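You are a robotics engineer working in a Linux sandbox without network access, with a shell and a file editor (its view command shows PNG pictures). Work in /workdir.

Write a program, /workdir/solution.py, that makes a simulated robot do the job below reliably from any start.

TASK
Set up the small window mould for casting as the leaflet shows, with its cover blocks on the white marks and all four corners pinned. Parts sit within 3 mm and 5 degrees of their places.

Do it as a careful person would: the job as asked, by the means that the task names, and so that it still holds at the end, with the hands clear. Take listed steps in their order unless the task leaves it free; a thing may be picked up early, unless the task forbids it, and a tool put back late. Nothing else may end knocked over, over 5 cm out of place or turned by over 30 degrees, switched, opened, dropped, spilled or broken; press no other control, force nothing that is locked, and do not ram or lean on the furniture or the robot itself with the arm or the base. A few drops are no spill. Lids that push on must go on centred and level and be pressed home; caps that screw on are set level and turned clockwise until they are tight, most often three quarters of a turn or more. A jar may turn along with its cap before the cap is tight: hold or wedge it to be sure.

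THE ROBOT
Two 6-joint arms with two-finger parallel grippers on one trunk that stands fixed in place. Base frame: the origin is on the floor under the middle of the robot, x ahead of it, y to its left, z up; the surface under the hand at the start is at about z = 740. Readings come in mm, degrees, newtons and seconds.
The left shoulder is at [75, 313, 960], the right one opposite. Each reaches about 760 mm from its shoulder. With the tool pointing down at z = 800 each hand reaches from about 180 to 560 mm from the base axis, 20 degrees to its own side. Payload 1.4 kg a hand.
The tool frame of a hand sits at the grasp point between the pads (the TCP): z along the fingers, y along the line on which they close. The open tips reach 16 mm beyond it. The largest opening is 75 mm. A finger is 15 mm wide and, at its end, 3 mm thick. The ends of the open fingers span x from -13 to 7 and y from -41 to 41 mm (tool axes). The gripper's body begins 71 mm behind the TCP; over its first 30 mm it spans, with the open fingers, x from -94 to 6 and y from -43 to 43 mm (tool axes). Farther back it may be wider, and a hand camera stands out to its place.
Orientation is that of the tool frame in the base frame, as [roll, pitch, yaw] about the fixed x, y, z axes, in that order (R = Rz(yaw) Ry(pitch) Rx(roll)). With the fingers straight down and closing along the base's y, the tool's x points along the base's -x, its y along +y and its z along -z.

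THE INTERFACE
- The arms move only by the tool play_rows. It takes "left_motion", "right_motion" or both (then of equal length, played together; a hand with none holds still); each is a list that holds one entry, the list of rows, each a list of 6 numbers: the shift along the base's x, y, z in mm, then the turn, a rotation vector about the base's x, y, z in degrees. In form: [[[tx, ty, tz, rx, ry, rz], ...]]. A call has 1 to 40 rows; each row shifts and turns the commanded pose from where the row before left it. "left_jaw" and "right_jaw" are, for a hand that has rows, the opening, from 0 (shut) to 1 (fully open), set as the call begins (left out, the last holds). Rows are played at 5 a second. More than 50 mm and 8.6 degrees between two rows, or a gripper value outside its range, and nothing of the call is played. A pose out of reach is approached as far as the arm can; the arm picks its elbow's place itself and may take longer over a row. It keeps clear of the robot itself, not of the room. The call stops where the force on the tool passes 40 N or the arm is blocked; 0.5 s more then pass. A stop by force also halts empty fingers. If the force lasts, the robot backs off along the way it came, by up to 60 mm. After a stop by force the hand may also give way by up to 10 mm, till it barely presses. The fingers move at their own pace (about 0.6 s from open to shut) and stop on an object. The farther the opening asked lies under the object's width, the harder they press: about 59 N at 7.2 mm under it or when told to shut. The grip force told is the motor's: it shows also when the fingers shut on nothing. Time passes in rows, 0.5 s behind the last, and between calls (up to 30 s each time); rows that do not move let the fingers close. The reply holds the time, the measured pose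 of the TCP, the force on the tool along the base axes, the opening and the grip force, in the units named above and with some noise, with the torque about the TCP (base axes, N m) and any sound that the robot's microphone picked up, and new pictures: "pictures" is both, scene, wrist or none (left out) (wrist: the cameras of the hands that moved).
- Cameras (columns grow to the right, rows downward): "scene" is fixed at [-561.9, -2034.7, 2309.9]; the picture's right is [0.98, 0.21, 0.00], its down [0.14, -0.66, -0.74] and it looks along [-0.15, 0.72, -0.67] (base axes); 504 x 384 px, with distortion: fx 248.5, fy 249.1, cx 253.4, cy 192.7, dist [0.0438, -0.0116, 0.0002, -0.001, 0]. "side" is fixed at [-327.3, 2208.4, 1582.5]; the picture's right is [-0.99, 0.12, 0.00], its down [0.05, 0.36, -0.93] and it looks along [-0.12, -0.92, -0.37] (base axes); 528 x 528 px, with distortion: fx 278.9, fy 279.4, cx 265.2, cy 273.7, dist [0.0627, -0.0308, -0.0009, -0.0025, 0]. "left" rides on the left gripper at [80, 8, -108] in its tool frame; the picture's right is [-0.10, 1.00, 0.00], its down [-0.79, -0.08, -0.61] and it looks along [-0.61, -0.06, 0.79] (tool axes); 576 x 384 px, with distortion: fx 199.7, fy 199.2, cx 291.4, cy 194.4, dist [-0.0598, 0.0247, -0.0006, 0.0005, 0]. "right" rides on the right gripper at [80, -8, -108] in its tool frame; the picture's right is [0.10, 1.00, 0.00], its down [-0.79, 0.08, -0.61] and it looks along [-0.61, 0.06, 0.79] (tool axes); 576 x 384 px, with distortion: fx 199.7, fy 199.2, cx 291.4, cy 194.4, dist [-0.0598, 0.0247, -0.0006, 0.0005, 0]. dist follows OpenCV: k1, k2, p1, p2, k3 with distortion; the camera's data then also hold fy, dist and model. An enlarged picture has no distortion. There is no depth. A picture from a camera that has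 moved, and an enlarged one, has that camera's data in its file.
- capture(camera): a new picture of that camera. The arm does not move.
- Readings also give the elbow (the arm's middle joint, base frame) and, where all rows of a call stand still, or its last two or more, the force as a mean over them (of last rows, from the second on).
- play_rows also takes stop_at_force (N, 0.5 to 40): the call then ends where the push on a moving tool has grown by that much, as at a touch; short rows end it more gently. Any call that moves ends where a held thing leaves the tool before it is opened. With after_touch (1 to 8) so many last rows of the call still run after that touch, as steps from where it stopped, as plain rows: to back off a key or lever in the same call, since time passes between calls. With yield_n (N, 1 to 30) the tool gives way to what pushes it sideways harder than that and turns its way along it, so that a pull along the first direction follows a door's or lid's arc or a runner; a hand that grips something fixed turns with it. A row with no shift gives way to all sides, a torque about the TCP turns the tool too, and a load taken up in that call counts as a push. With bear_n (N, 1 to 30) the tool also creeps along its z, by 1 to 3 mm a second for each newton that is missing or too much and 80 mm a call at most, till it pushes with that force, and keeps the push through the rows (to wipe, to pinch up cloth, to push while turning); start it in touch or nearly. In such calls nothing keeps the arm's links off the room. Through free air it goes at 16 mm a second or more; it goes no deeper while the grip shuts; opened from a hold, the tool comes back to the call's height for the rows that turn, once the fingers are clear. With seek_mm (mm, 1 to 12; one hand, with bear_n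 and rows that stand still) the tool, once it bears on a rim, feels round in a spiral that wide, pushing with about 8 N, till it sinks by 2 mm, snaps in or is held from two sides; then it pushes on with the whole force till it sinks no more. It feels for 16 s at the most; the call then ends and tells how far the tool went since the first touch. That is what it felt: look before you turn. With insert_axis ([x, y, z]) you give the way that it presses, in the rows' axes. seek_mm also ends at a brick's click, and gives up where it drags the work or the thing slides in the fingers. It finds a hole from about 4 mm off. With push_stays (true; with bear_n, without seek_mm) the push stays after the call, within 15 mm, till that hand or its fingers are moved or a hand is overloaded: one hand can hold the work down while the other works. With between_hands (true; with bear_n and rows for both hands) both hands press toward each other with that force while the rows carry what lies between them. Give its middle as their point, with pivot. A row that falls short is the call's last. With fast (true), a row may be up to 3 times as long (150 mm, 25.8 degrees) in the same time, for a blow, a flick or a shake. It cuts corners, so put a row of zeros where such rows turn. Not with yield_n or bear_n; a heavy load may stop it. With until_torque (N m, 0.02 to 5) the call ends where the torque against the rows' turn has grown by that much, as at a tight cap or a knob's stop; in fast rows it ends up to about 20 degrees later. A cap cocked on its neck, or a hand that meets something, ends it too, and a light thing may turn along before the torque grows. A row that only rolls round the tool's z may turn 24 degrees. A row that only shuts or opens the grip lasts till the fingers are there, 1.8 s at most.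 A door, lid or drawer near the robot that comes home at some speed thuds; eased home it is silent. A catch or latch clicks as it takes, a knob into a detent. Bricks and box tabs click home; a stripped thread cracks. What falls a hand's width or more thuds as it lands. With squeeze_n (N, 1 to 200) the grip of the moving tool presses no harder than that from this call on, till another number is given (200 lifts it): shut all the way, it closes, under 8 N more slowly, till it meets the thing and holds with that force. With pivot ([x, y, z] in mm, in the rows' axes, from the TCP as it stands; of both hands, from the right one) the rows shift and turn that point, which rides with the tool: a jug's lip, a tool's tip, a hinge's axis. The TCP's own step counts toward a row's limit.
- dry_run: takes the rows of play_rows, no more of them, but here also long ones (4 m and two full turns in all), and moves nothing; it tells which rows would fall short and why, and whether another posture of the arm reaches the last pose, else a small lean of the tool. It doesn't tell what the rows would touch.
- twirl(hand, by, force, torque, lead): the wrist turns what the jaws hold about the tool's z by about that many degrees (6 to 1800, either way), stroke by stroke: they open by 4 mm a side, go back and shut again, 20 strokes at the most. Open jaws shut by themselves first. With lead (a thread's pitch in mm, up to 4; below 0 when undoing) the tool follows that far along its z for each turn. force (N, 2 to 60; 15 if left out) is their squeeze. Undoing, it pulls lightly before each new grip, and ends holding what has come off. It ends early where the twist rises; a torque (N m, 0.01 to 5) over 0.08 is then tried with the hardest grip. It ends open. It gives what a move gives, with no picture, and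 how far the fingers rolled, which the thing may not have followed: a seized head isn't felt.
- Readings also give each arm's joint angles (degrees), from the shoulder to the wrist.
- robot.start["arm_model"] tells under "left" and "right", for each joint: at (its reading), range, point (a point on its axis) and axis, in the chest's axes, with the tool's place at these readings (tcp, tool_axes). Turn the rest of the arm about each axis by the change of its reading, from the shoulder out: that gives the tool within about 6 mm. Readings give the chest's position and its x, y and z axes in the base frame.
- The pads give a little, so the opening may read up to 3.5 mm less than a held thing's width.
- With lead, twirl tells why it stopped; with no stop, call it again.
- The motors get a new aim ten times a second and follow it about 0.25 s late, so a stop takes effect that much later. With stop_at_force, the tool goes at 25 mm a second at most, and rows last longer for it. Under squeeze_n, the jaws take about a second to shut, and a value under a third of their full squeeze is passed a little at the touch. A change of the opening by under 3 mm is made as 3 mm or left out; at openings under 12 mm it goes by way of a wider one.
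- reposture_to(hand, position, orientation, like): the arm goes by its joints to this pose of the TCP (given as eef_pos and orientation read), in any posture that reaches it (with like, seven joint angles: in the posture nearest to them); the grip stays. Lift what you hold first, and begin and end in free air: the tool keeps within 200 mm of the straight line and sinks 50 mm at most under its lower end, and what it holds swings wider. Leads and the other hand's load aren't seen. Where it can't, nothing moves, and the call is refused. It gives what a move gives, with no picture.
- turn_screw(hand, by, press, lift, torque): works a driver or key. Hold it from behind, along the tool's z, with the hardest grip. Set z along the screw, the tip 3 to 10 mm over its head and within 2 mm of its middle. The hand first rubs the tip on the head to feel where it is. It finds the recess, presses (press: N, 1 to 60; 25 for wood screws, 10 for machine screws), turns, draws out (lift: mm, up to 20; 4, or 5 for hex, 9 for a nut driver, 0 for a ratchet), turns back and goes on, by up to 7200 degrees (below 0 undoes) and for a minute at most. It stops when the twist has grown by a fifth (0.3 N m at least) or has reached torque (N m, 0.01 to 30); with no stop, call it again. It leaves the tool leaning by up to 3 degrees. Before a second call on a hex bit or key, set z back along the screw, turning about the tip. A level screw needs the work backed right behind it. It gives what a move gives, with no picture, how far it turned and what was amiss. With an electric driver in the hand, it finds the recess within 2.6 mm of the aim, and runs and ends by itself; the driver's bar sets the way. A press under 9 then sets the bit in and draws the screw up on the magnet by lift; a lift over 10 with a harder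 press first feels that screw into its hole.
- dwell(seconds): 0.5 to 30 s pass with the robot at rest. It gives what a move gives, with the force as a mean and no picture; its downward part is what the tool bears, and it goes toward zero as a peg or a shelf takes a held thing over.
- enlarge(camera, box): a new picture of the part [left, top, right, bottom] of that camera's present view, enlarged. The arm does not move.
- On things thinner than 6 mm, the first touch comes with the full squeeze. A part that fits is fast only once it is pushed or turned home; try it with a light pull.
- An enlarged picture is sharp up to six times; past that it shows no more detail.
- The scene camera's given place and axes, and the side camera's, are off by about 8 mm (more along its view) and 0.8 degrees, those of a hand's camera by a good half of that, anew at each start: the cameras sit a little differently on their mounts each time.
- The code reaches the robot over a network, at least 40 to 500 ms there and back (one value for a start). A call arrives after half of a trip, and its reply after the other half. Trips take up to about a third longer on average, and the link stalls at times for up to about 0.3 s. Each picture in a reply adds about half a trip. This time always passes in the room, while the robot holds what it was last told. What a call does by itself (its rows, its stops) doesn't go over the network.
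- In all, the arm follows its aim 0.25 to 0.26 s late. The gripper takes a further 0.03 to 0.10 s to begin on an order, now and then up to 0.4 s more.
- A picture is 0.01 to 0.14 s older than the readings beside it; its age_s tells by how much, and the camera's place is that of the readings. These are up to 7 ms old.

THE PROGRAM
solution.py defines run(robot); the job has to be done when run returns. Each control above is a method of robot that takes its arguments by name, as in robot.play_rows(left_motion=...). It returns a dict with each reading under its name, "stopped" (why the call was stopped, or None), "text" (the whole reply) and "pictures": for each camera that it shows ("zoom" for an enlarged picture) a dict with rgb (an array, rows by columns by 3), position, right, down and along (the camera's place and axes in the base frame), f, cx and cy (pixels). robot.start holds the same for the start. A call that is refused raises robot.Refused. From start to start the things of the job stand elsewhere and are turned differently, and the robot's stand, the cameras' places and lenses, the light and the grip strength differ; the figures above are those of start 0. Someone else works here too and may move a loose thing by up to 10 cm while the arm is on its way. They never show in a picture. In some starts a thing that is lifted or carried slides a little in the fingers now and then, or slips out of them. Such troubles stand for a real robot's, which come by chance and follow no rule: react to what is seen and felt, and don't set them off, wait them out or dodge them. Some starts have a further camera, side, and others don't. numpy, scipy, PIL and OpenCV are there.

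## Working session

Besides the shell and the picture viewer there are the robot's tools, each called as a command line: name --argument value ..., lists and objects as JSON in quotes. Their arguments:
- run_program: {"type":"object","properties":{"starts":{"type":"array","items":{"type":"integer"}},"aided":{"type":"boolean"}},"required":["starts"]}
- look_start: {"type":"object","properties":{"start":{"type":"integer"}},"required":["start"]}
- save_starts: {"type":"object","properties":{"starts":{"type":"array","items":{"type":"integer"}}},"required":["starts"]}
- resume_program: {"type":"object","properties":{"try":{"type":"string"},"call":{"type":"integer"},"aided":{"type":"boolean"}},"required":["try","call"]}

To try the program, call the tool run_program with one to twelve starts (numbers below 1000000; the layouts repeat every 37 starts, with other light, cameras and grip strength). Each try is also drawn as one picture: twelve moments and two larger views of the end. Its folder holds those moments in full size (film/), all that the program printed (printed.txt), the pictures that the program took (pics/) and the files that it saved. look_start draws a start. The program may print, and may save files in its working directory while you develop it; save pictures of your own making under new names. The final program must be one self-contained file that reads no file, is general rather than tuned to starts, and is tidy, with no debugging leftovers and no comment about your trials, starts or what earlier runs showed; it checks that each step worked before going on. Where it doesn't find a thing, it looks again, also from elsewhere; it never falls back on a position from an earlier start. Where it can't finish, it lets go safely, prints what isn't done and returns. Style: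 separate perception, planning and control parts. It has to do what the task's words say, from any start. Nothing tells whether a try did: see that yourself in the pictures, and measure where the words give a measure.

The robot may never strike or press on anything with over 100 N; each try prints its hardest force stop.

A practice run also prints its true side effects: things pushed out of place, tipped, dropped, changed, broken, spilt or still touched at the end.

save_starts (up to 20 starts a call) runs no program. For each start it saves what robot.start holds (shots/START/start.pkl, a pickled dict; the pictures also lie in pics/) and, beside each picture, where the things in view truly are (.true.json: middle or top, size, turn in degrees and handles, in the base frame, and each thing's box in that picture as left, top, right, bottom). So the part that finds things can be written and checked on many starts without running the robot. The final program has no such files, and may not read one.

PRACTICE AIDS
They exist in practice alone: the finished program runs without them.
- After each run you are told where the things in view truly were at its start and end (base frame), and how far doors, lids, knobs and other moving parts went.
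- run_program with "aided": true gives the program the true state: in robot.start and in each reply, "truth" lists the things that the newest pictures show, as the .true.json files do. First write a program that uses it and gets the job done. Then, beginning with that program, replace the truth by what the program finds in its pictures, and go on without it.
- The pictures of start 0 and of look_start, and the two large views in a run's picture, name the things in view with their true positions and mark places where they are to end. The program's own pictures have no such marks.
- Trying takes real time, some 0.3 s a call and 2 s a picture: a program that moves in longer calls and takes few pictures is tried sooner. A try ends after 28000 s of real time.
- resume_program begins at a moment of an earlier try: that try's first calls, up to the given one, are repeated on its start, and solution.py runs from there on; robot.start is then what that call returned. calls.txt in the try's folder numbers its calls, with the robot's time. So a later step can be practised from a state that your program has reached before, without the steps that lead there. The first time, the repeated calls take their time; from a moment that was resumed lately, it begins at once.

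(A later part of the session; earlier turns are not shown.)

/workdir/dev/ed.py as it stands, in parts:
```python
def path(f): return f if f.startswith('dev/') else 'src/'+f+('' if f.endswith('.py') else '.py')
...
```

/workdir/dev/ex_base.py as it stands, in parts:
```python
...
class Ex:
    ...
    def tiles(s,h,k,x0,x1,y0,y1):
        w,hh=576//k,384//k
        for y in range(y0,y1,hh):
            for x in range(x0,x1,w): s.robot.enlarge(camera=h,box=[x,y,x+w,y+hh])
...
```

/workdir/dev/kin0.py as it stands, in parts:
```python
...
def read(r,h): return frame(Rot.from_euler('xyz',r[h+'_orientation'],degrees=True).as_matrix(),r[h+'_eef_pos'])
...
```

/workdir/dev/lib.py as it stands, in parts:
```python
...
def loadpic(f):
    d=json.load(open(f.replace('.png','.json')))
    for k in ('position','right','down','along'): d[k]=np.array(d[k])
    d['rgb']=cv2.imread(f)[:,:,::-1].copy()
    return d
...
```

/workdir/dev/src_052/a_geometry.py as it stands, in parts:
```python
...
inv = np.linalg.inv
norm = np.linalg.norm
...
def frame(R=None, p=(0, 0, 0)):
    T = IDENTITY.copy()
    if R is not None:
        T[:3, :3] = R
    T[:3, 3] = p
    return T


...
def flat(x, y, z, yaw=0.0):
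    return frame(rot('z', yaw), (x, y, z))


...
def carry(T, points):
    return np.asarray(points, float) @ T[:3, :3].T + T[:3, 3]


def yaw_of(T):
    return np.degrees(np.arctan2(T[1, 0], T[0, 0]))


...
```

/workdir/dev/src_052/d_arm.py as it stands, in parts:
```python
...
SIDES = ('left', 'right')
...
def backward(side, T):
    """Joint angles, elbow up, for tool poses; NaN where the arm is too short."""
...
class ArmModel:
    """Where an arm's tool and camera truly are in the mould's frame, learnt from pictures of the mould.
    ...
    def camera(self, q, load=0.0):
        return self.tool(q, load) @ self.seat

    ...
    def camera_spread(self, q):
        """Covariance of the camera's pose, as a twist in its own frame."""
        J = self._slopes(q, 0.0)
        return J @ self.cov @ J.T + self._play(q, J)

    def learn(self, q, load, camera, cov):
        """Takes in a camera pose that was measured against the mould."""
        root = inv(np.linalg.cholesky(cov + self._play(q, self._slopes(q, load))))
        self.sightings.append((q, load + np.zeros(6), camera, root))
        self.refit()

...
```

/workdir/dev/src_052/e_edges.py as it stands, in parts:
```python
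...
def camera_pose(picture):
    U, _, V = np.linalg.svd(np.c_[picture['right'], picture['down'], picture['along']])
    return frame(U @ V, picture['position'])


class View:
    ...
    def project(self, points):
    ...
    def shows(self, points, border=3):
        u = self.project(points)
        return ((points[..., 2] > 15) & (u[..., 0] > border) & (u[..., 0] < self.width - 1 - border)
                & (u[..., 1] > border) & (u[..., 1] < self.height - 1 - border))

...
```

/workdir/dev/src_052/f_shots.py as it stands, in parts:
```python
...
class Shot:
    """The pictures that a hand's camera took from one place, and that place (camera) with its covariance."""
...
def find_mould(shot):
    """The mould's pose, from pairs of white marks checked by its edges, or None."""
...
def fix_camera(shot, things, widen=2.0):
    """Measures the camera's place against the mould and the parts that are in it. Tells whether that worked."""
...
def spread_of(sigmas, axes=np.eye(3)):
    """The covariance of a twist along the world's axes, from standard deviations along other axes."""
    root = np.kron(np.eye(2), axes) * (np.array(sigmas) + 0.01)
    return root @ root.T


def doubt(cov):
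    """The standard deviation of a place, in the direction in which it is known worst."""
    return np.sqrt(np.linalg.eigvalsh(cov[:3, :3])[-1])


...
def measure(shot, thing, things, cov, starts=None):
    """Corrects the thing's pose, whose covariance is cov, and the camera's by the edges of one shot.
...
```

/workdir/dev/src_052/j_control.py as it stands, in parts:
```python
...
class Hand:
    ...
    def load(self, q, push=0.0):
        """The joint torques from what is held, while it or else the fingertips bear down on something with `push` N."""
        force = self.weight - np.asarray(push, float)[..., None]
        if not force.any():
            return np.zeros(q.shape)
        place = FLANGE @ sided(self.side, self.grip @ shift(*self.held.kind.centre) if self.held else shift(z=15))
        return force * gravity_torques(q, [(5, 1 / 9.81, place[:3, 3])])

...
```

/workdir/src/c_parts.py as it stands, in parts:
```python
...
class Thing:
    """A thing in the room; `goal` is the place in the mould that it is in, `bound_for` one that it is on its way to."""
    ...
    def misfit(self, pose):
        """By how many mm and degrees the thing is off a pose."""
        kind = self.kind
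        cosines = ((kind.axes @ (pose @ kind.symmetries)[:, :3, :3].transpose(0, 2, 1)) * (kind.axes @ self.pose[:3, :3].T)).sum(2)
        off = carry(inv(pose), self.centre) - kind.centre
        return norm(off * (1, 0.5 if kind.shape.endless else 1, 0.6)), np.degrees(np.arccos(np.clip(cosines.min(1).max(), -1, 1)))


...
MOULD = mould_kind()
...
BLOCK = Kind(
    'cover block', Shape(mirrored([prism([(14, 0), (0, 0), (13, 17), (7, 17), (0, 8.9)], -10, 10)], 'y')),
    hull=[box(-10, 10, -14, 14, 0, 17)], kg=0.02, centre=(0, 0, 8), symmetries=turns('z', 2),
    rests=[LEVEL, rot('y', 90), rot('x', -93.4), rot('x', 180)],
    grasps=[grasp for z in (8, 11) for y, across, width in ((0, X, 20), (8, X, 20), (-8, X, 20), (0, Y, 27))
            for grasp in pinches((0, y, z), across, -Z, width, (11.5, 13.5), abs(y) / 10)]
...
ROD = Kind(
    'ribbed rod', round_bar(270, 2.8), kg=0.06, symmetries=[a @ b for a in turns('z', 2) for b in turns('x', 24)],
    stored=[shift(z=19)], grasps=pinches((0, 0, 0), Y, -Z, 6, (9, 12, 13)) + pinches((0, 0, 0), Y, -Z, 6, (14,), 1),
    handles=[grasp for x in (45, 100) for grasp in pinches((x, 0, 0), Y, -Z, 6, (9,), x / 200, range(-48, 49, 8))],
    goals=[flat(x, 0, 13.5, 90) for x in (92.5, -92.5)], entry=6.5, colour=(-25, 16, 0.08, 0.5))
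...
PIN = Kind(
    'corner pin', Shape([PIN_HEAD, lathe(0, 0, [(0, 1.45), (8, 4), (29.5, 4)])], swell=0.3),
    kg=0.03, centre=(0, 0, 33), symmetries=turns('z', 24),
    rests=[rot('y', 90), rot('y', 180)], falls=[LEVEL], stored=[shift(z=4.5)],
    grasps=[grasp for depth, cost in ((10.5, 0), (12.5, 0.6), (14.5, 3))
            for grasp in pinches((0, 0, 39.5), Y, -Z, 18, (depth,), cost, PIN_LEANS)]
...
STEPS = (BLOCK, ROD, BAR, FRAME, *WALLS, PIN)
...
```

View /workdir/pics/ends.png

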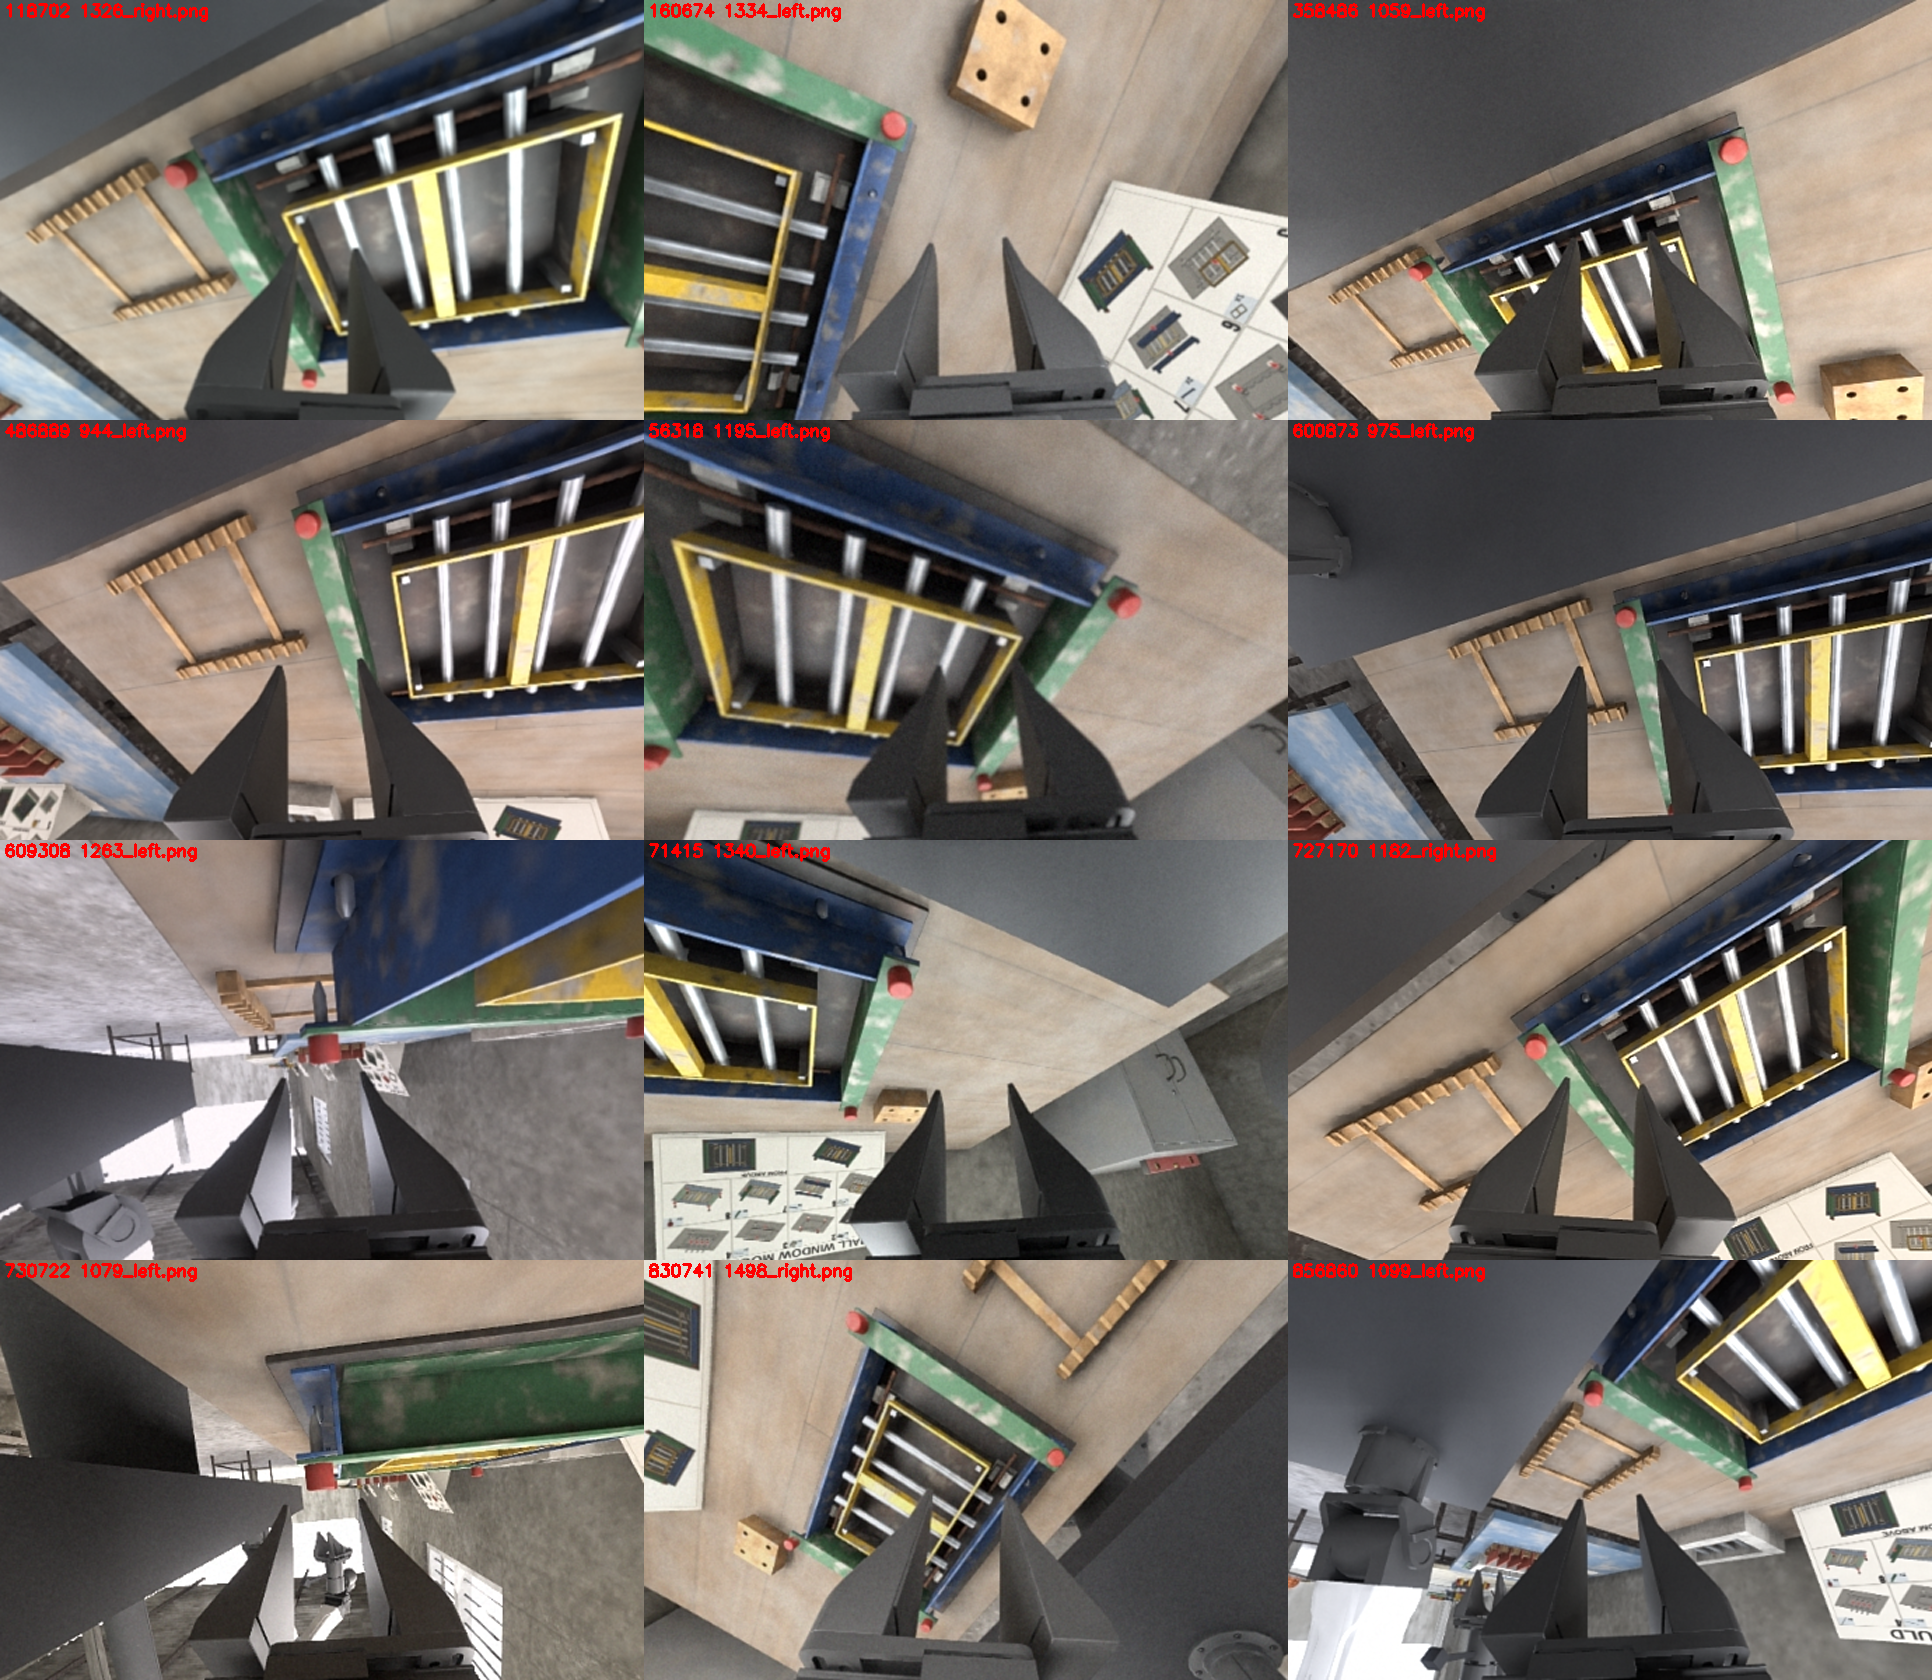

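```bash
cd /workdir && head -c 900 runs/052_start609308/calls.txt; echo; ls runs/052_start609308/pics | sort -n | head -14 | tr '\n' ' '; cat runs/052_start609308/pics/1263_left.json; echo; sed -n 95,221p src/d_arm.py; grep -n "class Shot" -A32 src/e_edges.py src/f_shots.py | cut -d- -f3- | head -50; grep -n "^def fix_camera" -A26 src/f_shots.py; grep -n "^def measure" -A22 src/f_shots.py
```

```text
1 0.8 s reposture_to
2 2.5 s play_rows
3 3.4 s reposture_to
4 4.9 s play_rows
5 9.7 s play_rows
6 15.2 s play_rows
7 16.3 s play_rows
8 22.6 s play_rows
9 23.7 s play_rows
10 28.1 s play_rows
11 29.2 s play_rows
12 37.0 s play_rows
13 38.1 s play_rows
14 45.2 s play_rows
15 46.2 s play_rows
16 52.8 s play_rows
17 53.9 s play_rows
18 61.9 s play_rows
19 63.0 s play_rows
20 70.6 s play_rows
21 71.7 s play_rows
22 78.1 s play_rows
23 79.2 s play_rows
24 86.0 s play_rows
25 91.2 s play_rows
26 92.3 s play_rows
27 97.1 s play_rows
28 98.2 s play_rows
29 105.5 s play_rows
30 106.5 s play_rows
31 111.0 s play_rows
32 112.1 s play_rows
33 118.1 s play_rows
34 119.2 s play_rows
35 126.4 s play_rows
36 127.5 s play_rows
37 131.9 s play_rows
38 133.0 s play_rows
39 140.2 s play_rows
40 141.2 s play_rows
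41 145.0 s play_rows
42 146.1 s play_rows
43 152.0 s play_rows
44 153.1 s play_rows
45 156.6 s p
000_left.json 000_left.png 000_right.json 000_right.png 000_scene.json 000_scene.png 000_side.json 000_side.png 009_left.json 009_left.png 012_left.json 012_left.png 015_left.json 015_left.png {"position": [266.4, 0.5, 810.6], "right": [0.974, 0.222, 0.0448], "down": [-0.0808, 0.1554, 0.9845], "along": [0.2116, -0.9626, 0.1693], "f": 199.7, "cx": 291.4, "cy": 194.4, "fy": 199.2, "dist": [-0.0598, 0.0247, -0.0006, 0.0005, 0], "model": "radial", "age_s": 0.093}
                   0.15, 0.35, 0.25, 0.35, 0.3, 0.12, 3.5, 3.5, 5.5, 0.35, 0.4, 0.45]
    PLAY = np.array([0.08, 0.05, 0.05, 0.1, 0.15, 0.15])
    MID_ANGLES, MID_TORQUES = np.array([0, 40, 80, 50, 90, 0]), np.array([0, 9, 6, 0.3, 0, 0])
    MIDDLE = backward('right', frame(np.diag([-1.0, 1, -1]), (440, -300, 880)))
    DAMPING = 1.2

    def __init__(self, side, camera_seat):
        self.side, self.nominal_seat = side, camera_seat
        self.shoulder = sided(side, frame(p=LINKS[0][0]))
        self.robot_place = np.eye(4)
        self.forget()

    def forget(self):
        self.x, self.cov = self.MEAN.copy(), np.diag(self.SPREAD ** 2)
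        self.sightings, self.offset = [], np.zeros(3)

    def _stand(self, place):
        return self.robot_place @ self.shoulder @ twist(place) @ inv(self.shoulder)

    def _strains(self, q, load):
        """What each joint's zero, flex and gain are multiplied by."""
        torques = gravity_torques(q, LINK_MASSES) + load - self.MID_TORQUES
        return np.stack([np.ones(q.shape), torques, (q - self.MID_ANGLES) / 50], -2)

    def _bend(self, q, load):
        return (self._strains(q, load) * self.x[6:24].reshape(3, 6)).sum(-2)

    def _stretch(self, q):
        """The span, the room u that it has to grow, and the number K for which the arm falls short by K / u."""
        span, bearing = span_of(q), np.radians(q[..., 0])
        level = self.offset[0] * np.cos(bearing) + self.offset[1] * np.sin(bearing)
        along = (span.real * self.offset[2] + span.imag * level) / np.abs(span)
        return span, UPPER_ARM + FOREARM + self.DAMPING - np.abs(span), np.maximum(along * (along + 2 * self.DAMPING), 0) / 4

    def _true_joints(self, q, load):
        q = q + self._bend(q, load)
        span, room, K = self._stretch(q)
        return with_span(q, span * (1 - K / room / np.abs(span)))

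    def _bent_joints(self, T):
        """The readings for tool pose T, with the joints' own errors still in them."""
        q = backward(self.side, inv(self.stand) @ T)
        span, room, K = self._stretch(q)
        with np.errstate(invalid='ignore'):
            return with_span(q, span * (1 + (room - np.sqrt(room ** 2 - 4 * K)) / 2 / np.abs(span)))

    @property
    def stand(self):
        """The robot's base frame in the mould's frame."""
        return self._stand(self.x[:6])

    @property
    def shoulder_place(self):
        return carry(self.stand, self.shoulder[:3, 3])

    @property
    def seat(self):
        """The camera's pose in the tool's frame."""
        return self.nominal_seat @ twist(self.x[24:])

    def anchor(self):
        """A point in the middle of the workspace, where the readings err the least: as read, and in the world."""
        return forward(self.side, self.MIDDLE)[:3, 3], self.tool(self.MIDDLE)[:3, 3]

    def tool(self, q, load=0.0):
        return self.stand @ forward(self.side, self._true_joints(q, load))

    def camera(self, q, load=0.0):
        return self.tool(q, load) @ self.seat

    def joints(self, T, load=0.0):
        """The joint readings at which the tool truly has pose T."""
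        bent = self._bent_joints(T)
        return bent - self._bend(bent - self._bend(bent, load), load)

    def rough_joints(self, T):
        return self._bent_joints(T) - self.x[6:12]

    def slack(self, q):
        """How many degrees the joints are from a limit, or the elbow from where stretching it gains no more reach."""
        straightest = CRANK + 7.1 * np.sqrt(np.maximum(np.sqrt(self._stretch(q)[2]) - self.DAMPING, 0))
        return np.fmin(slack(q), q[..., 2] - straightest)

    def _slopes(self, q, load):
        """How the camera moves, as a twist in its own frame, with each of the unknowns."""
        steps, stand, seat = 0.01 * np.eye(6), self.stand, self.seat
        bent = (q + self._bend(q, load))[..., None, :]
        arm = forward(self.side, bent)
        moves = inv(stand @ arm @ seat) @ np.concatenate([
            np.array([self._stand(self.x[:6] + d) for d in steps]) @ arm @ seat,
            stand @ forward(self.side, bent + steps) @ seat,
            stand @ arm @ np.array([self.nominal_seat @ twist(self.x[24:] + d) for d in steps])], -3)
        J = untwist(moves.reshape(-1, 4, 4)).reshape(q.shape[:-1] + (18, 6)).swapaxes(-1, -2) / 0.01
        by_joints = J[..., None, 6:12] * self._strains(q, load)[..., None, :, :]
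        return np.concatenate([J[..., :6], by_joints.reshape(q.shape[:-1] + (6, 18)), J[..., 12:]], -1)

    def _play(self, q, slopes):
        """The covariance of what the model leaves unexplained."""
        J, outward = slopes[:, 6:12] * self.PLAY, unit(slopes[:, 7:10] @ (1, -2, 1))
        _, room, K = self._stretch(q)
        J = np.c_[J, outward * (5 + 0.15 * K) / room]
        return J @ J.T + np.diag([0.2, 0.2, 0.2, 0.04, 0.04, 0.04]) ** 2

    def camera_spread(self, q):
        """Covariance of the camera's pose, as a twist in its own frame."""
        J = self._slopes(q, 0.0)
        return J @ self.cov @ J.T + self._play(q, J)

    def learn(self, q, load, camera, cov):
        """Takes in a camera pose that was measured against the mould."""
        root = inv(np.linalg.cholesky(cov + self._play(q, self._slopes(q, load))))
        self.sightings.append((q, load + np.zeros(6), camera, root))
        self.refit()

    def refit(self):
        qs, loads, cameras, roots = (np.array(column) for column in zip(*self.sightings))
        for _ in range(4 if len(qs) < 6 else 2):
            miss = (roots @ untwist(inv(self.camera(qs, loads)) @ cameras)[..., None])[..., 0]
            weight = np.ones(len(qs)) if len(qs) < 6 else 1 / np.sqrt(1 + np.minimum((miss ** 2).sum(1), 400) / 20)
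            J = (weight[:, None, None] * (roots @ self._slopes(qs, loads))).reshape(-1, len(self.x))
            self.cov = inv(J.T @ J + np.diag(self.SPREAD ** -2))
            pull = (self.MEAN - self.x) / self.SPREAD ** 2
            self.x = self.x + self.cov @ (J.T @ (weight[:, None] * miss).ravel() + pull)
            erring = self.MIDDLE + self._bend(self.MIDDLE, 0.0) * (0, 0, 1, 1, 1, 1)
            self.offset = (forward('right', self.MIDDLE) - forward('right', erring))[:3, 3]


src/f_shots.py:20:class Shot:
    """The pictures that a hand's camera took from one place, and that place (camera) with its covariance."""

    def __init__(self, pictures, camera, cov, seat, opening):
        self.views, self.camera, self.cov = [View(picture) for picture in pictures], camera, cov
        self.fixed, self.wood, self.hands, self.tints = False, None, [], {}
        self.add_hand(inv(seat), opening)

    def add_hand(self, tool, opening):
        """Takes note of a hand in the picture; tool is its pose in the camera's frame."""
        self.hands += [(PALM, tool, 0)] + [(FINGERS[s], tool @ shift(y=s * opening / 2), 1.2) for s in (1, -1)]

    def blockers(self, things, skip=None):
        """(shape, pose in the camera's frame, margin) of the hands and the things."""
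        back = inv(self.camera)
        return self.hands + [(t.kind.shape, back @ t.pose, {MOULD: 0, TRUNK: 5}.get(t.kind, 0.7)) for t in things if t is not skip]

    def sights(self, shape, pose, blockers, **options):
        """One Sight of the shape for each picture; pose(x) is in the camera's frame."""
        found = []
        for view in self.views:
            turn = inv(view.stated) @ self.views[0].stated
            found.append(Sight(view, shape, lambda x, turn=turn: turn @ pose(x),
                               [(other, turn @ place, margin) for other, place, margin in blockers], **options))
        return found

    def shows(self, points, things=(), skip=None):
        """Which of the world's points are in the picture and not hidden."""
        local = carry(inv(self.camera), points)
        seen = self.views[0].shows(local)
        for shape, place, margin in self.blockers(things, skip):
            back = inv(place)
            seen[seen] = ~shape.hides(back[:3, 3], carry(back, local[seen]), margin)
139:def fix_camera(shot, things, widen=2.0):
140-    """Measures the camera's place against the mould and the parts that are in it. Tells whether that worked."""
141-    marks = [t for t in things if t.kind is MOULD or (t.goal is not None and t.kind in (FRAME, *WALLS))]
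142-    cov = shot.cov * widen ** 2
143-    for _ in range(2 if np.sqrt(np.trace(cov[:3, :3])) > 12 else 1):
144-        back = inv(shot.camera)
145-        sights = [sight for t in marks for sight in shot.sights(
146-            t.kind.shape, lambda x, seen=back @ t.pose: inv(twist(x)) @ seen, shot.blockers(things, t), gap=4)]
147-        fit = Fit(sights, cov)
148-        if fit.count < 80 or fit.support < 0.45:
149-            return False
150-        shot.camera, shot.cov = shot.camera @ twist(fit.x), fit.cov
151-        cov = np.diag([2, 2, 2, 0.6, 0.6, 0.6]) ** 2
152-    return True
153-
154-
155-def nudged(pose, centre, x):
156-    """The pose, shifted and turned about the centre by a twist along the world's axes."""
157-    return shift(*centre) @ twist(x) @ shift(*-centre) @ pose
158-
159-
160-def is_standing_pin(thing):
161-    return thing.kind is PIN and lean_of(thing.pose) < 20
162-
163-
164-def spread_of(sigmas, axes=np.eye(3)):
165-    """The covariance of a twist along the world's axes, from standard deviations along other axes."""
269:def measure(shot, thing, things, cov, starts=None):
270-    """Corrects the thing's pose, whose covariance is cov, and the camera's by the edges of one shot.
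271-
272-    What the picture shows of their relative pose is shared out by how uncertain each is.
273-    Returns the Fit and the thing's new covariance.
274-    """
275-    A = adjoint(shift(*-thing.centre) @ shot.camera)
276-    both = cov + A @ shot.cov @ A.T
277-    fit, start = best_fit([shot], thing, things, both, starts or [thing.pose])
278-    seen, centre, gain = thing.pose, carry(start, thing.kind.centre), cov @ inv(both)
279-    thing.pose = nudged(start, centre, gain @ np.r_[thing.centre - centre, step(start, seen)[3:]])
280-    shot.camera = thing.pose @ inv(seen) @ shot.camera
281-    cov = cov - gain @ cov + gain @ inv(inv(both) + fit.information) @ gain.T
282-    ends = np.array(list(bar_ends(shot, thing, things) if thing.kind.shape.endless else ()))
283-    if len(ends):
284-        slide, weight = np.average(ends[:, 0], weights=1 / ends[:, 1], returned=True)
285-        along = np.r_[thing.pose[:3, 0], 0, 0, 0]
286-        gain = cov @ along / (along @ both @ along + 1 / weight + (np.var(ends[:, 0]) if len(ends) == 2 else 1.5))
287-        thing.pose, cov = thing.pose @ shift(gain @ along * slide), cov - np.outer(gain, along @ cov)
288-    return fit, cov
289-
```

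```bash
cd /workdir && export OMP_NUM_THREADS=1 && cat > dev/audit.py <<'EOF'
# measures blocks, rods and pins in the late pictures of finished tries
import sys; sys.path.insert(0,'dev')
from lib import *
S=pickle.load(open('shots/500/start.pkl','rb'))
seat={s:inv(frame(Rotation.from_euler('xyz',S[s+'_orientation'],degrees=True).as_matrix(),S[s+'_eef_pos']))@camera_pose(S['pictures'][s]) for s in SIDES}
def groups(d):
    G=[]
    for f in sorted(glob.glob(d+'/pics/*.png'),key=lambda f:int(os.path.basename(f).split('_')[0])):
        n,s=os.path.basename(f)[:-4].split('_')
        if int(n)==0: continue
        if s=='zoom': G[-1][2].append(f)
        else: G.append((int(n),s,[f]))
    return G
def audit(d,share):
    G=groups(d); M={s:ArmModel(s,seat[s]) for s in SIDES}; mould=Thing(MOULD,np.eye(4))
    def shot_of(g,zoom=True):
        P=[loadpic(f) for f in g[2][:9 if zoom else 1]]; m=M[g[1]]; q=backward(g[1],camera_pose(P[0])@inv(seat[g[1]]))
        return Shot(P,m.camera(q),m.camera_spread(q),m.seat,24),m,q
    for s in SIDES:
        M[s].robot_place=inv(flat(400,50,745))
        for g in [g for g in G if g[1]==s][:13]:
            shot,m,q=shot_of(g,False)
            if not m.sightings:
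                pose=find_mould(shot)
                if pose is not None:
                    w=inv(flat(*pose[:2,3],0,yaw_of(pose))); m.robot_place=w@m.robot_place
                    m.learn(q,0.0,inv(pose)@shot.camera,np.diag([0.5,0.5,0.5,0.15,0.15,0.15])**2)
            elif fix_camera(shot,[mould]): m.learn(q,0.0,shot.camera,shot.cov)
    things=[mould]
    for k in STEPS:
        for goal in k.goals: t=Thing(k,goal); t.goal=goal; things.append(t)
    seen={t:[] for t in things if t.kind in (BLOCK,ROD,PIN)}
    for g in G[::-1][:int(len(G)*share)]:
        if all(len(v)>=3 for v in seen.values()): break
        shot,m,q=shot_of(g)
        if not fix_camera(shot,things,3): continue
        cam=shot.camera
        for t,v in seen.items():
            if len(v)<3 and norm(t.centre-cam[:3,3])<400 and shot.shows(carry(t.pose,t.kind.outline),things,t).mean()>0.2:
                fit,cov=measure(shot,t,things,spread_of((2.5,2.5,2 if t.kind is PIN else 0.3,0.5,0.5,4 if t.kind.small else 0.7)))
                if fit.support>0.6 and fit.count>15 and doubt(cov)<(1.5 if t.kind.small else 2.6): v.append((g[0],*(t.centre-carry(t.goal,t.kind.centre)),t.misfit(t.goal)[1]))
                t.pose,shot.camera=t.goal,cam
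    out=f'{d.split("start")[1]:>7} last {G[-1][0]}'
    for k in (BLOCK,ROD,PIN):
        out+=f'\n    {k.name[-5:]}:'
        for t,v in seen.items():
            if t.kind is k:
                a=np.median(v,axis=0) if v else None
                out+=f' [{t.goal[0,3]:+.0f},{t.goal[1,3]:+.0f}] '+(f'{norm(a[1:3]):.1f}mm z{a[3]:+.1f} {a[4]:.0f}deg #{v[0][0]}x{len(v)}' if v else 'UNSEEN')
    print(out,flush=True)
for d in sorted(glob.glob(f'runs/{sys.argv[1]}*')): audit(d,float(os.environ.get('SHARE',0.35)))
EOF
time python dev/audit.py 052_
```

```text
 118702 last 1326
    block: [+92,+100] 1.4mm z+0.0 1deg #1286x3 [+92,-100] 1.1mm z+0.0 0deg #1247x3 [-92,-100] 1.1mm z+0.0 0deg #1326x3 [-92,+100] 0.5mm z+0.0 0deg #1326x3
    d rod: [+92,+0] 0.3mm z-0.0 0deg #1286x3 [-92,+0] 0.9mm z-0.0 0deg #1326x3
    r pin: [+128,+164] 0.4mm z-0.7 0deg #1160x2 [+128,-164] UNSEEN [-128,+164] UNSEEN [-128,-164] UNSEEN
 160674 last 1334
    block: [+92,+100] 1.3mm z-0.0 1deg #1334x3 [+92,-100] 0.1mm z+0.0 0deg #1313x3 [-92,-100] 1.6mm z-0.0 0deg #1316x3 [-92,+100] 1.1mm z-0.0 0deg #1330x3
    d rod: [+92,+0] 0.8mm z-0.0 0deg #1334x3 [-92,+0] 2.0mm z-0.0 0deg #1316x3
    r pin: [+128,+164] UNSEEN [+128,-164] 0.4mm z-0.1 0deg #1246x1 [-128,+164] UNSEEN [-128,-164] UNSEEN
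 358486 last 1059
    block: [+92,+100] 0.9mm z+0.0 0deg #1055x3 [+92,-100] 1.3mm z+0.0 0deg #1026x3 [-92,-100] 0.8mm z+0.0 1deg #1059x3 [-92,+100] 1.8mm z-0.0 0deg #1059x3
    d rod: [+92,+0] 0.4mm z-0.0 0deg #1026x3 [-92,+0] 1.0mm z+0.0 0deg #1059x3
    r pin: [+128,+164] 1.4mm z-0.2 0deg #1031x1 [+128,-164] UNSEEN [-128,+164] UNSEEN [-128,-164] UNSEEN
 486889 last 944
    block: [+92,+100] 1.1mm z-0.0 0deg #846x3 [+92,-100] 1.3mm z+0.0 0deg #865x3 [-92,-100] 1.1mm z+0.0 0deg #944x3 [-92,+100] 0.6mm z+0.0 0deg #944x3
    d rod: [+92,+0] 0.2mm z-0.0 0deg #865x3 [-92,+0] 1.1mm z+0.0 0deg #944x3
    r pin: [+128,+164] 0.1mm z-0.5 0deg #791x1 [+128,-164] UNSEEN [-128,+164] UNSEEN [-128,-164] UNSEEN
  56318 last 1195
    block: [+92,+100] 0.8mm z-0.0 1deg #1192x3 [+92,-100] 2.5mm z+0.0 1deg #1159x3 [-92,-100] 0.6mm z+0.0 1deg #1195x3 [-92,+100] 0.8mm z+0.1 0deg #1195x3
    d rod: [+92,+0] 1.6mm z-0.0 0deg #1162x3 [-92,+0] 1.6mm z+0.0 0deg #1195x3
    r pin: [+128,+164] UNSEEN [+128,-164] UNSEEN [-128,+164] UNSEEN [-128,-164] UNSEEN
 600873 last 975
    block: [+92,+100] 2.3mm z+0.0 1deg #913x3 [+92,-100] 0.9mm z+0.0 1deg #818x3 [-92,-100] 0.7mm z+0.0 0deg #975x3 [-92,+100] 0.4mm z-0.0 0deg #975x3
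    d rod: [+92,+0] 1.3mm z+0.0 1deg #880x3 [-92,+0] 0.3mm z+0.0 0deg #975x3
    r pin: [+128,+164] UNSEEN [+128,-164] 1.1mm z+0.2 0deg #846x1 [-128,+164] UNSEEN [-128,-164] UNSEEN
 609308 last 1263
    block: [+92,+100] 0.5mm z+0.0 0deg #1234x3 [+92,-100] 1.5mm z+0.0 1deg #1199x3 [-92,-100] 0.5mm z-0.0 0deg #1193x3 [-92,+100] 0.8mm z-0.0 1deg #1197x3
    d rod: [+92,+0] 0.1mm z-0.0 0deg #1234x3 [-92,+0] 0.9mm z-0.0 0deg #1193x3
    r pin: [+128,+164] UNSEEN [+128,-164] UNSEEN [-128,+164] UNSEEN [-128,-164] 0.7mm z-0.1 0deg #1263x1
  71415 last 1340
    block: [+92,+100] 0.7mm z+0.0 0deg #1337x3 [+92,-100] 0.8mm z+0.0 0deg #1307x3 [-92,-100] 1.7mm z+0.0 1deg #1263x3 [-92,+100] 1.5mm z-0.0 0deg #1337x3
    d rod: [+92,+0] 0.4mm z-0.0 0deg #1307x3 [-92,+0] 2.5mm z-0.0 0deg #1337x3
    r pin: [+128,+164] UNSEEN [+128,-164] UNSEEN [-128,+164] UNSEEN [-128,-164] UNSEEN
 727170 last 1182
    block: [+92,+100] 1.5mm z+0.0 1deg #1148x3 [+92,-100] 2.3mm z-0.0 1deg #1179x3 [-92,-100] 1.2mm z+0.0 1deg #1182x3 [-92,+100] 1.4mm z+0.0 1deg #1182x3
    d rod: [+92,+0] 2.0mm z-0.0 0deg #1045x3 [-92,+0] 0.3mm z-0.0 1deg #1182x3
    r pin: [+128,+164] 0.6mm z-0.8 0deg #1072x2 [+128,-164] UNSEEN [-128,+164] UNSEEN [-128,-164] UNSEEN
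 730722 last 1079
    block: [+92,+100] 2.7mm z+0.0 1deg #1037x3 [+92,-100] 1.4mm z-0.0 1deg #921x3 [-92,-100] 1.5mm z+0.0 0deg #1065x3 [-92,+100] 2.3mm z-0.0 0deg #1065x3
    d rod: [+92,+0] 0.4mm z-0.0 0deg #921x3 [-92,+0] 1.3mm z-0.0 0deg #1045x3
    r pin: [+128,+164] 0.9mm z-0.0 0deg #833x1 [+128,-164] UNSEEN [-128,+164] 0.5mm z-0.5 0deg #1079x1 [-128,-164] UNSEEN
 830741 last 1498
    block: [+92,+100] 0.8mm z-0.0 0deg #1422x3 [+92,-100] 2.1mm z+0.0 0deg #1455x3 [-92,-100] 1.1mm z+0.0 0deg #1498x3 [-92,+100] 0.4mm z+0.0 0deg #1482x3
    d rod: [+92,+0] 1.7mm z-0.0 0deg #1455x3 [-92,+0] 0.6mm z-0.0 0deg #1482x3
    r pin: [+128,+164] UNSEEN [+128,-164] 1.4mm z-0.2 0deg #1152x1 [-128,+164] UNSEEN [-128,-164] 0.8mm z-0.3 0deg #1495x1
 856860 last 1099
    block: [+92,+100] 1.6mm z-0.0 1deg #1061x3 [+92,-100] 1.1mm z+0.0 1deg #989x3 [-92,-100] 0.7mm z-0.0 1deg #1099x3 [-92,+100] 0.6mm z-0.0 0deg #1026x3
    d rod: [+92,+0] 1.0mm z-0.0 1deg #1061x3 [-92,+0] 0.7mm z-0.0 0deg #1099x3
    r pin: [+128,+164] 0.6mm z-0.3 0deg #957x1 [+128,-164] 2.2mm z+0.4 0deg #891x1 [-128,+164] UNSEEN [-128,-164] UNSEEN
real	4m20.315s
user	4m10.510s
sys	0m9.217s
```

```bash
cd /workdir && export OMP_NUM_THREADS=1 && python - <<'EOF'
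s=open('dev/audit.py').read()
a=s.index("    seen={t:[]"); 
s=s[:a]+'''    pins=[t for t in things if t.kind is PIN]; tiles={}
    for g in G[::-1][:int(len(G)*share)]:
        if len(tiles)==4: break
        shot,m,q=shot_of(g)
        want=[t for t in pins if t not in tiles and norm(t.centre-shot.camera[:3,3])<330 and shot.shows(carry(t.pose,PIN.painted.corners)).mean()>0.9]
        if not want or not fix_camera(shot,things,3): continue
        for t in want:
            head=carry(t.pose,PIN.painted.corners)
            if shot.shows(head,things,t).mean()<0.85: continue
            local=carry(inv(shot.camera),head); v=[v for v in shot.views if v.shows(local).all()]
            if not v: continue
            v=v[-1]; px=v.project(carry(inv(v.stated)@shot.views[0].stated,local)); c=px.mean(0); k=150/(3*np.ptp(px,axis=0).max())
            A=np.array([[k,0,75-k*c[0]],[0,k,75-k*c[1]]]); im=cv2.warpAffine(np.ascontiguousarray(v.rgb[:,:,::-1]),A,(150,150),flags=cv2.INTER_CUBIC)
            cv2.polylines(im,[(cv2.convexHull((px*k+A[:,2]).astype(np.float32))*16).astype(np.int32)],True,(0,255,255),1,cv2.LINE_AA,4)
            cv2.putText(im,f'{d.split("start")[1]} #{g[0]}',(2,12),0,0.42,(255,255,0),1); tiles[t]=im
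    ROWS.append(np.hstack([tiles.get(t,np.zeros((150,150,3),np.uint8)) for t in pins]+[np.full((150,14,3),255,np.uint8)]))
ROWS=[]
for d in sorted(glob.glob(f'runs/{sys.argv[1]}*')): audit(d,0.35)
while len(ROWS)%2: ROWS.append(0*ROWS[0])
cv2.imwrite('pics/pins.png',np.vstack([np.hstack(ROWS[i:i+2]) for i in range(0,len(ROWS),2)]))
'''
open('dev/audit_pins.py','w').write(s)
EOF
time python dev/audit_pins.py 052_
```

```text
real	2m29.817s
user	2m22.581s
sys	0m7.033s
```

View /workdir/pics/pins.png

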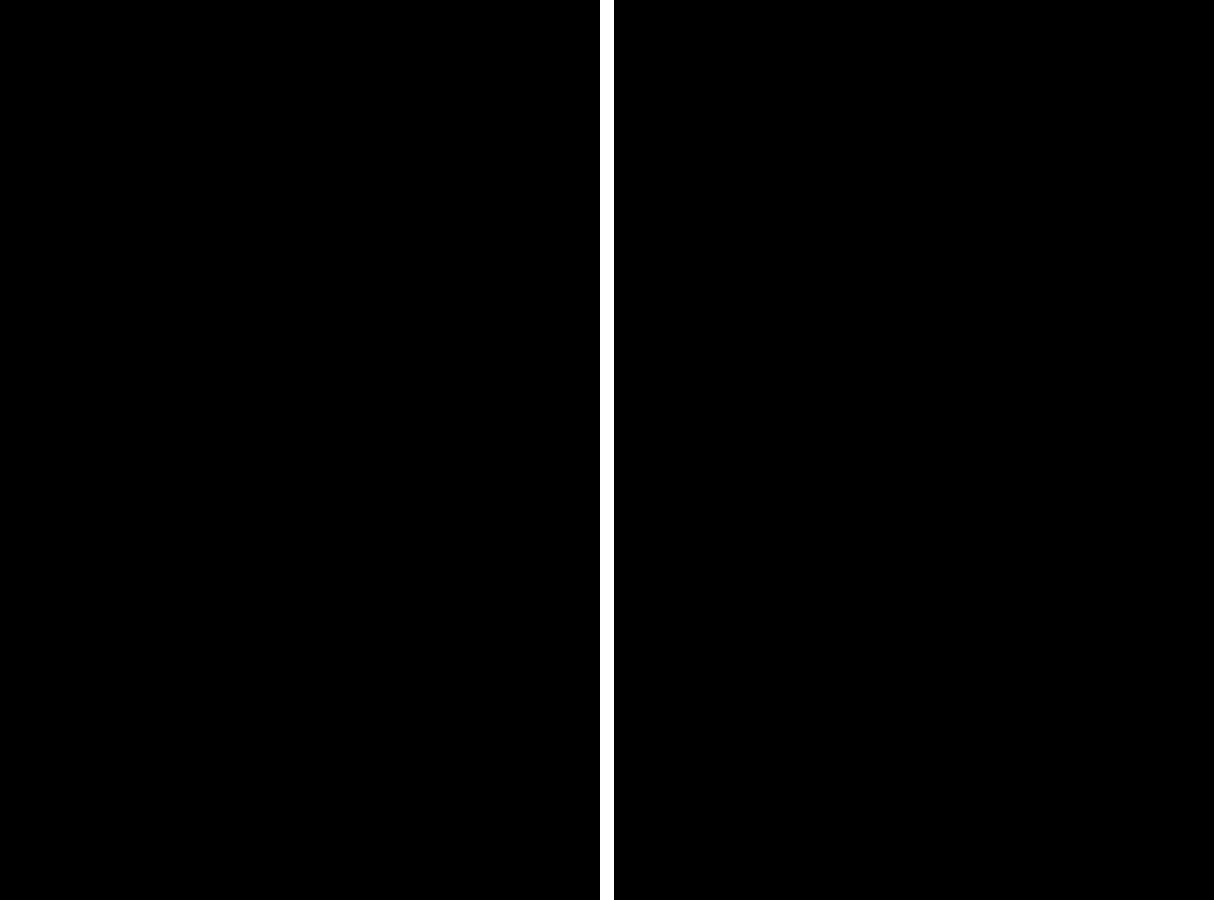

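```bash
cd /workdir && export OMP_NUM_THREADS=1 && sed -i 's/if shot.shows(head,things,t).mean()<0.85: continue/if shot.shows(head[24:],things,t).mean()<0.7: continue/' dev/audit_pins.py && time python dev/audit_pins.py 052_
```

```text
real	0m51.113s
user	0m47.115s
sys	0m3.964s
```

View /workdir/pics/pins.png

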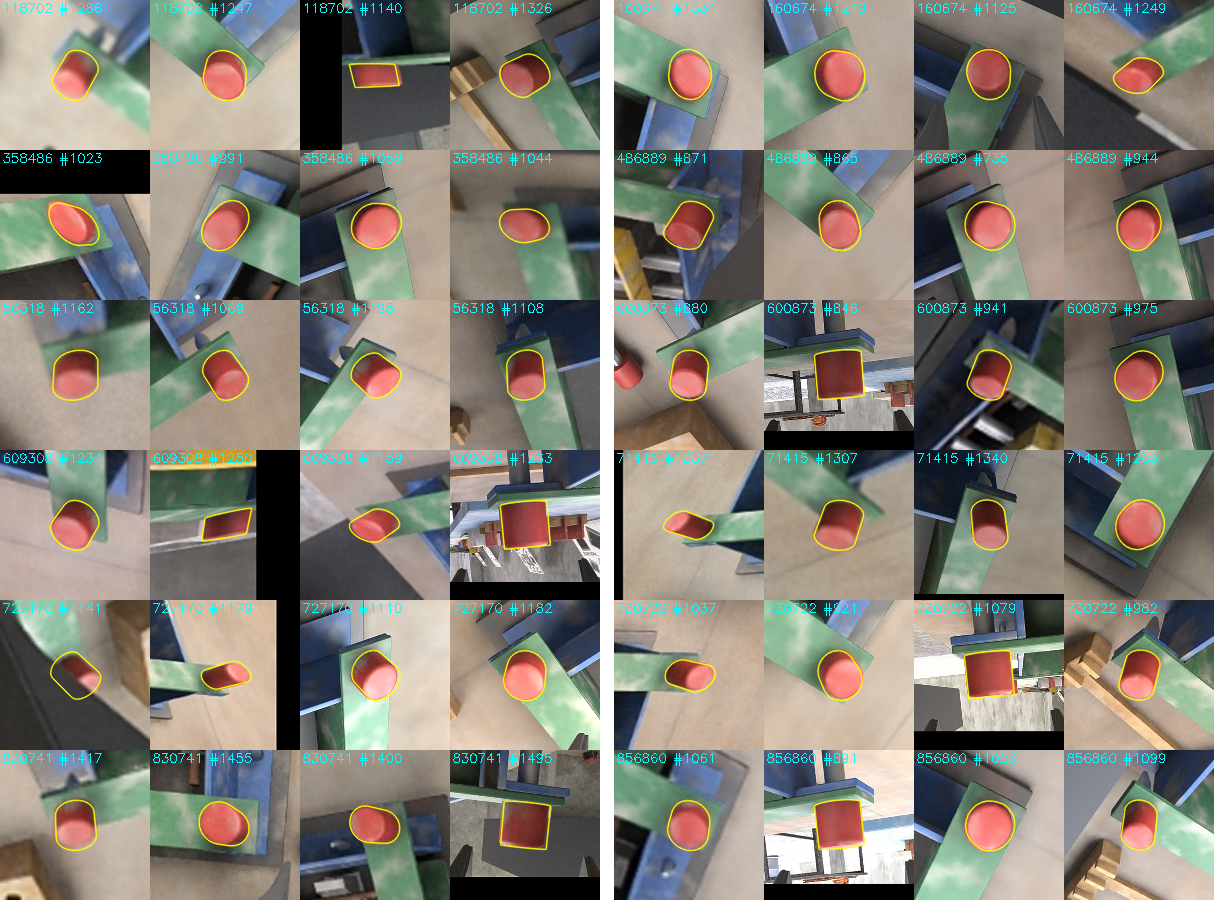

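```bash
cd /workdir && export OMP_NUM_THREADS=1 && cp solution.py dev/solution_052.py && for r in 051_start53 051_start164; do echo == $r; grep -v "^    " runs/$r/log.txt | grep -v "^  stock" | cut -c1-170 | tail -42 | head -34; ls runs/$r/state* | tail -12 | xargs -n1 basename | tr '\n' ' '; done; grep -n "def load_state" -A16 dev/lib.py
```

```text
== 051_start53
MOVE 1031 grille bar right risk4.2 [ -36. -338.] lean12 -> [ 0. 22.] lean32 goal grip[-0.5  0.   8. ] askew0
  picked 1039 opening 11.2
  lower 1050 True [ 0.4 -0.2  2.1  0.2 -0.1  0. ]
  CHECK 1056 off [-0.7  0.8  0. ] [0.8 0. ]
STATE 1056 cpu 383 mem 260
MOVE 1060 grille bar right risk4.0 [ -40. -302.] lean6 -> [  0. -66.] lean16 goal grip[-0.5  0.   8. ] askew0
  picked 1068 opening 11.2
  lower 1079 True [0.8 0.7 1.2 0.1 0.1 0.1]
  CHECK 1085 off [ 2.1 -0.5 -0. ] [2.1 0.1]
a grille bar is off its place
STATE 1085 cpu 385 mem 260
MOVE 1090 grille bar left risk3.9 [  2. -67.] lean6 -> [  0. -66.] lean6 goal grip[-0.5  0.   8. ] askew0
  picked 1099 opening 11.2
  lower 1110 True [ 1.9  0.1  2.6 -0.1 -0.2  0.1]
  CHECK 1116 off [ 1.7 -0.1  0. ] [1.7 0.4]
STATE 1116 cpu 388 mem 260
no core frame can be taken to its place
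STATE 1121 cpu 421 mem 260
  IDENT 1134 no core frame at [222. -66.   4.]
  IDENT 1138 no core frame at [268.  34.   9.]
  IDENT 1156 core frame at [265. -68.   5.] z-axis [0. 0. 1.]
no core frame can be taken to its place
STATE 1161 cpu 480 mem 260
  IDENT 1178 core frame at [265. -69.   5.] z-axis [0. 0. 1.]
no core frame can be taken to its place
STATE 1183 cpu 527 mem 260
  IDENT 1197 no core frame at [ 259. -170.    4.]
  IDENT 1246 no core frame at [250. -67.   9.]
STATE 1246 cpu 575 mem 260
  IDENT 1288 core frame at [266. -67.   5.] z-axis [0. 0. 1.]
STATE 1288 cpu 594 mem 260
no core frame can be taken to its place
STATE 1293 cpu 623 mem 260
  IDENT 1310 core frame at [265. -68.   5.] z-axis [0. 0. 1.]
state0958.pkl state0996.pkl state1027.pkl state1056.pkl state1085.pkl state1116.pkl state1121.pkl state1161.pkl state1183.pkl state1246.pkl state1288.pkl state1293.pkl == 051_start164
  CHECK 899 off [ 0.5 -0.5 -0. ] [0.6 0. ]
STATE 899 cpu 330 mem 261
no core frame can be taken to its place
STATE 903 cpu 361 mem 261
  IDENT 920 core frame at [266. -68.   5.] z-axis [-0.  0.  1.]
no core frame can be taken to its place
STATE 925 cpu 406 mem 261
  IDENT 942 core frame at [266. -68.   6.] z-axis [-0.  0.  1.]
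MOVE 947 core frame right risk14.5 [265. -68.] lean52 -> [265. -68.] lean52 DRAG to [ 250. -131.] turn 10 grip[-15.7 108.5  33.1] askew0
  IDENT 969 core frame at [ 246. -128.    5.] z-axis [-0. -0.  1.]
STATE 969 cpu 436 mem 261
MOVE 973 core frame right risk7.0 [ 246. -128.] lean48 -> [0. 0.] lean48 goal grip[-27.    0.   44.4] askew0
  picked 982 opening 15.7
  lower 992 True [ 0.2 -0.1 -0.4  0.   0.1 -0. ]
  CHECK 998 off [ 0.1 -0.4 -0.7] [0.6 0.6]
STATE 998 cpu 439 mem 261
MOVE 1003 long wall left risk3.6 [ 49. 543.] lean30 -> [-118.    0.] lean30 goal grip[10.5 -4.2 21.1] askew0
  picked 1012 opening 2.8
  lower 1028 True [ 1.5 -0.6 -0.2 -0.2 -0.2  0.1]
  CHECK 1034 off [-0.6  0.7  0.1] [0.9 0.2]
STATE 1034 cpu 444 mem 261
no long wall can be taken to its place
STATE 1034 cpu 444 mem 261
  IDENT 1050 no long wall at [-33. 351.  13.]
  IDENT 1058 no long wall at [-33. 363.  23.]
  IDENT 1066 long wall at [ 13. 351.  14.] z-axis [-0. -0.  1.]
no long wall can be taken to its place
STATE 1066 cpu 603 mem 261
  IDENT 1082 no long wall at [ 72. 347.  13.]
  IDENT 1090 no long wall at [-164.  352.   15.]
  IDENT 1108 no long wall at [-100.  347.   11.]
  IDENT 1116 no long wall at [154. 347.  19.]
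  IDENT 1158 long wall at [ 20. 353.   9.] z-axis [-0. -0.  1.]
STATE 1158 cpu 979 mem 280
state0812.pkl state0844.pkl state0872.pkl state0899.pkl state0903.pkl state0925.pkl state0969.pkl state0998.pkl state1034.pkl state1066.pkl state1158.pkl state1174.pkl 136:def load_state(run,n):
137-    src=open(_root+'/dev/hooks.py').read(); env=dict(globals(),JOB=[None],WORLD=[None])
138-    exec(src[src.index('def thaw'):src.index("@hook(Job,'review')")],env)
139-    return env['thaw'](pickle.load(open(f'{_root}/runs/{run}/'+(f'state{n:04d}.pkl' if n else 'last.pkl'),'rb')),None)
```

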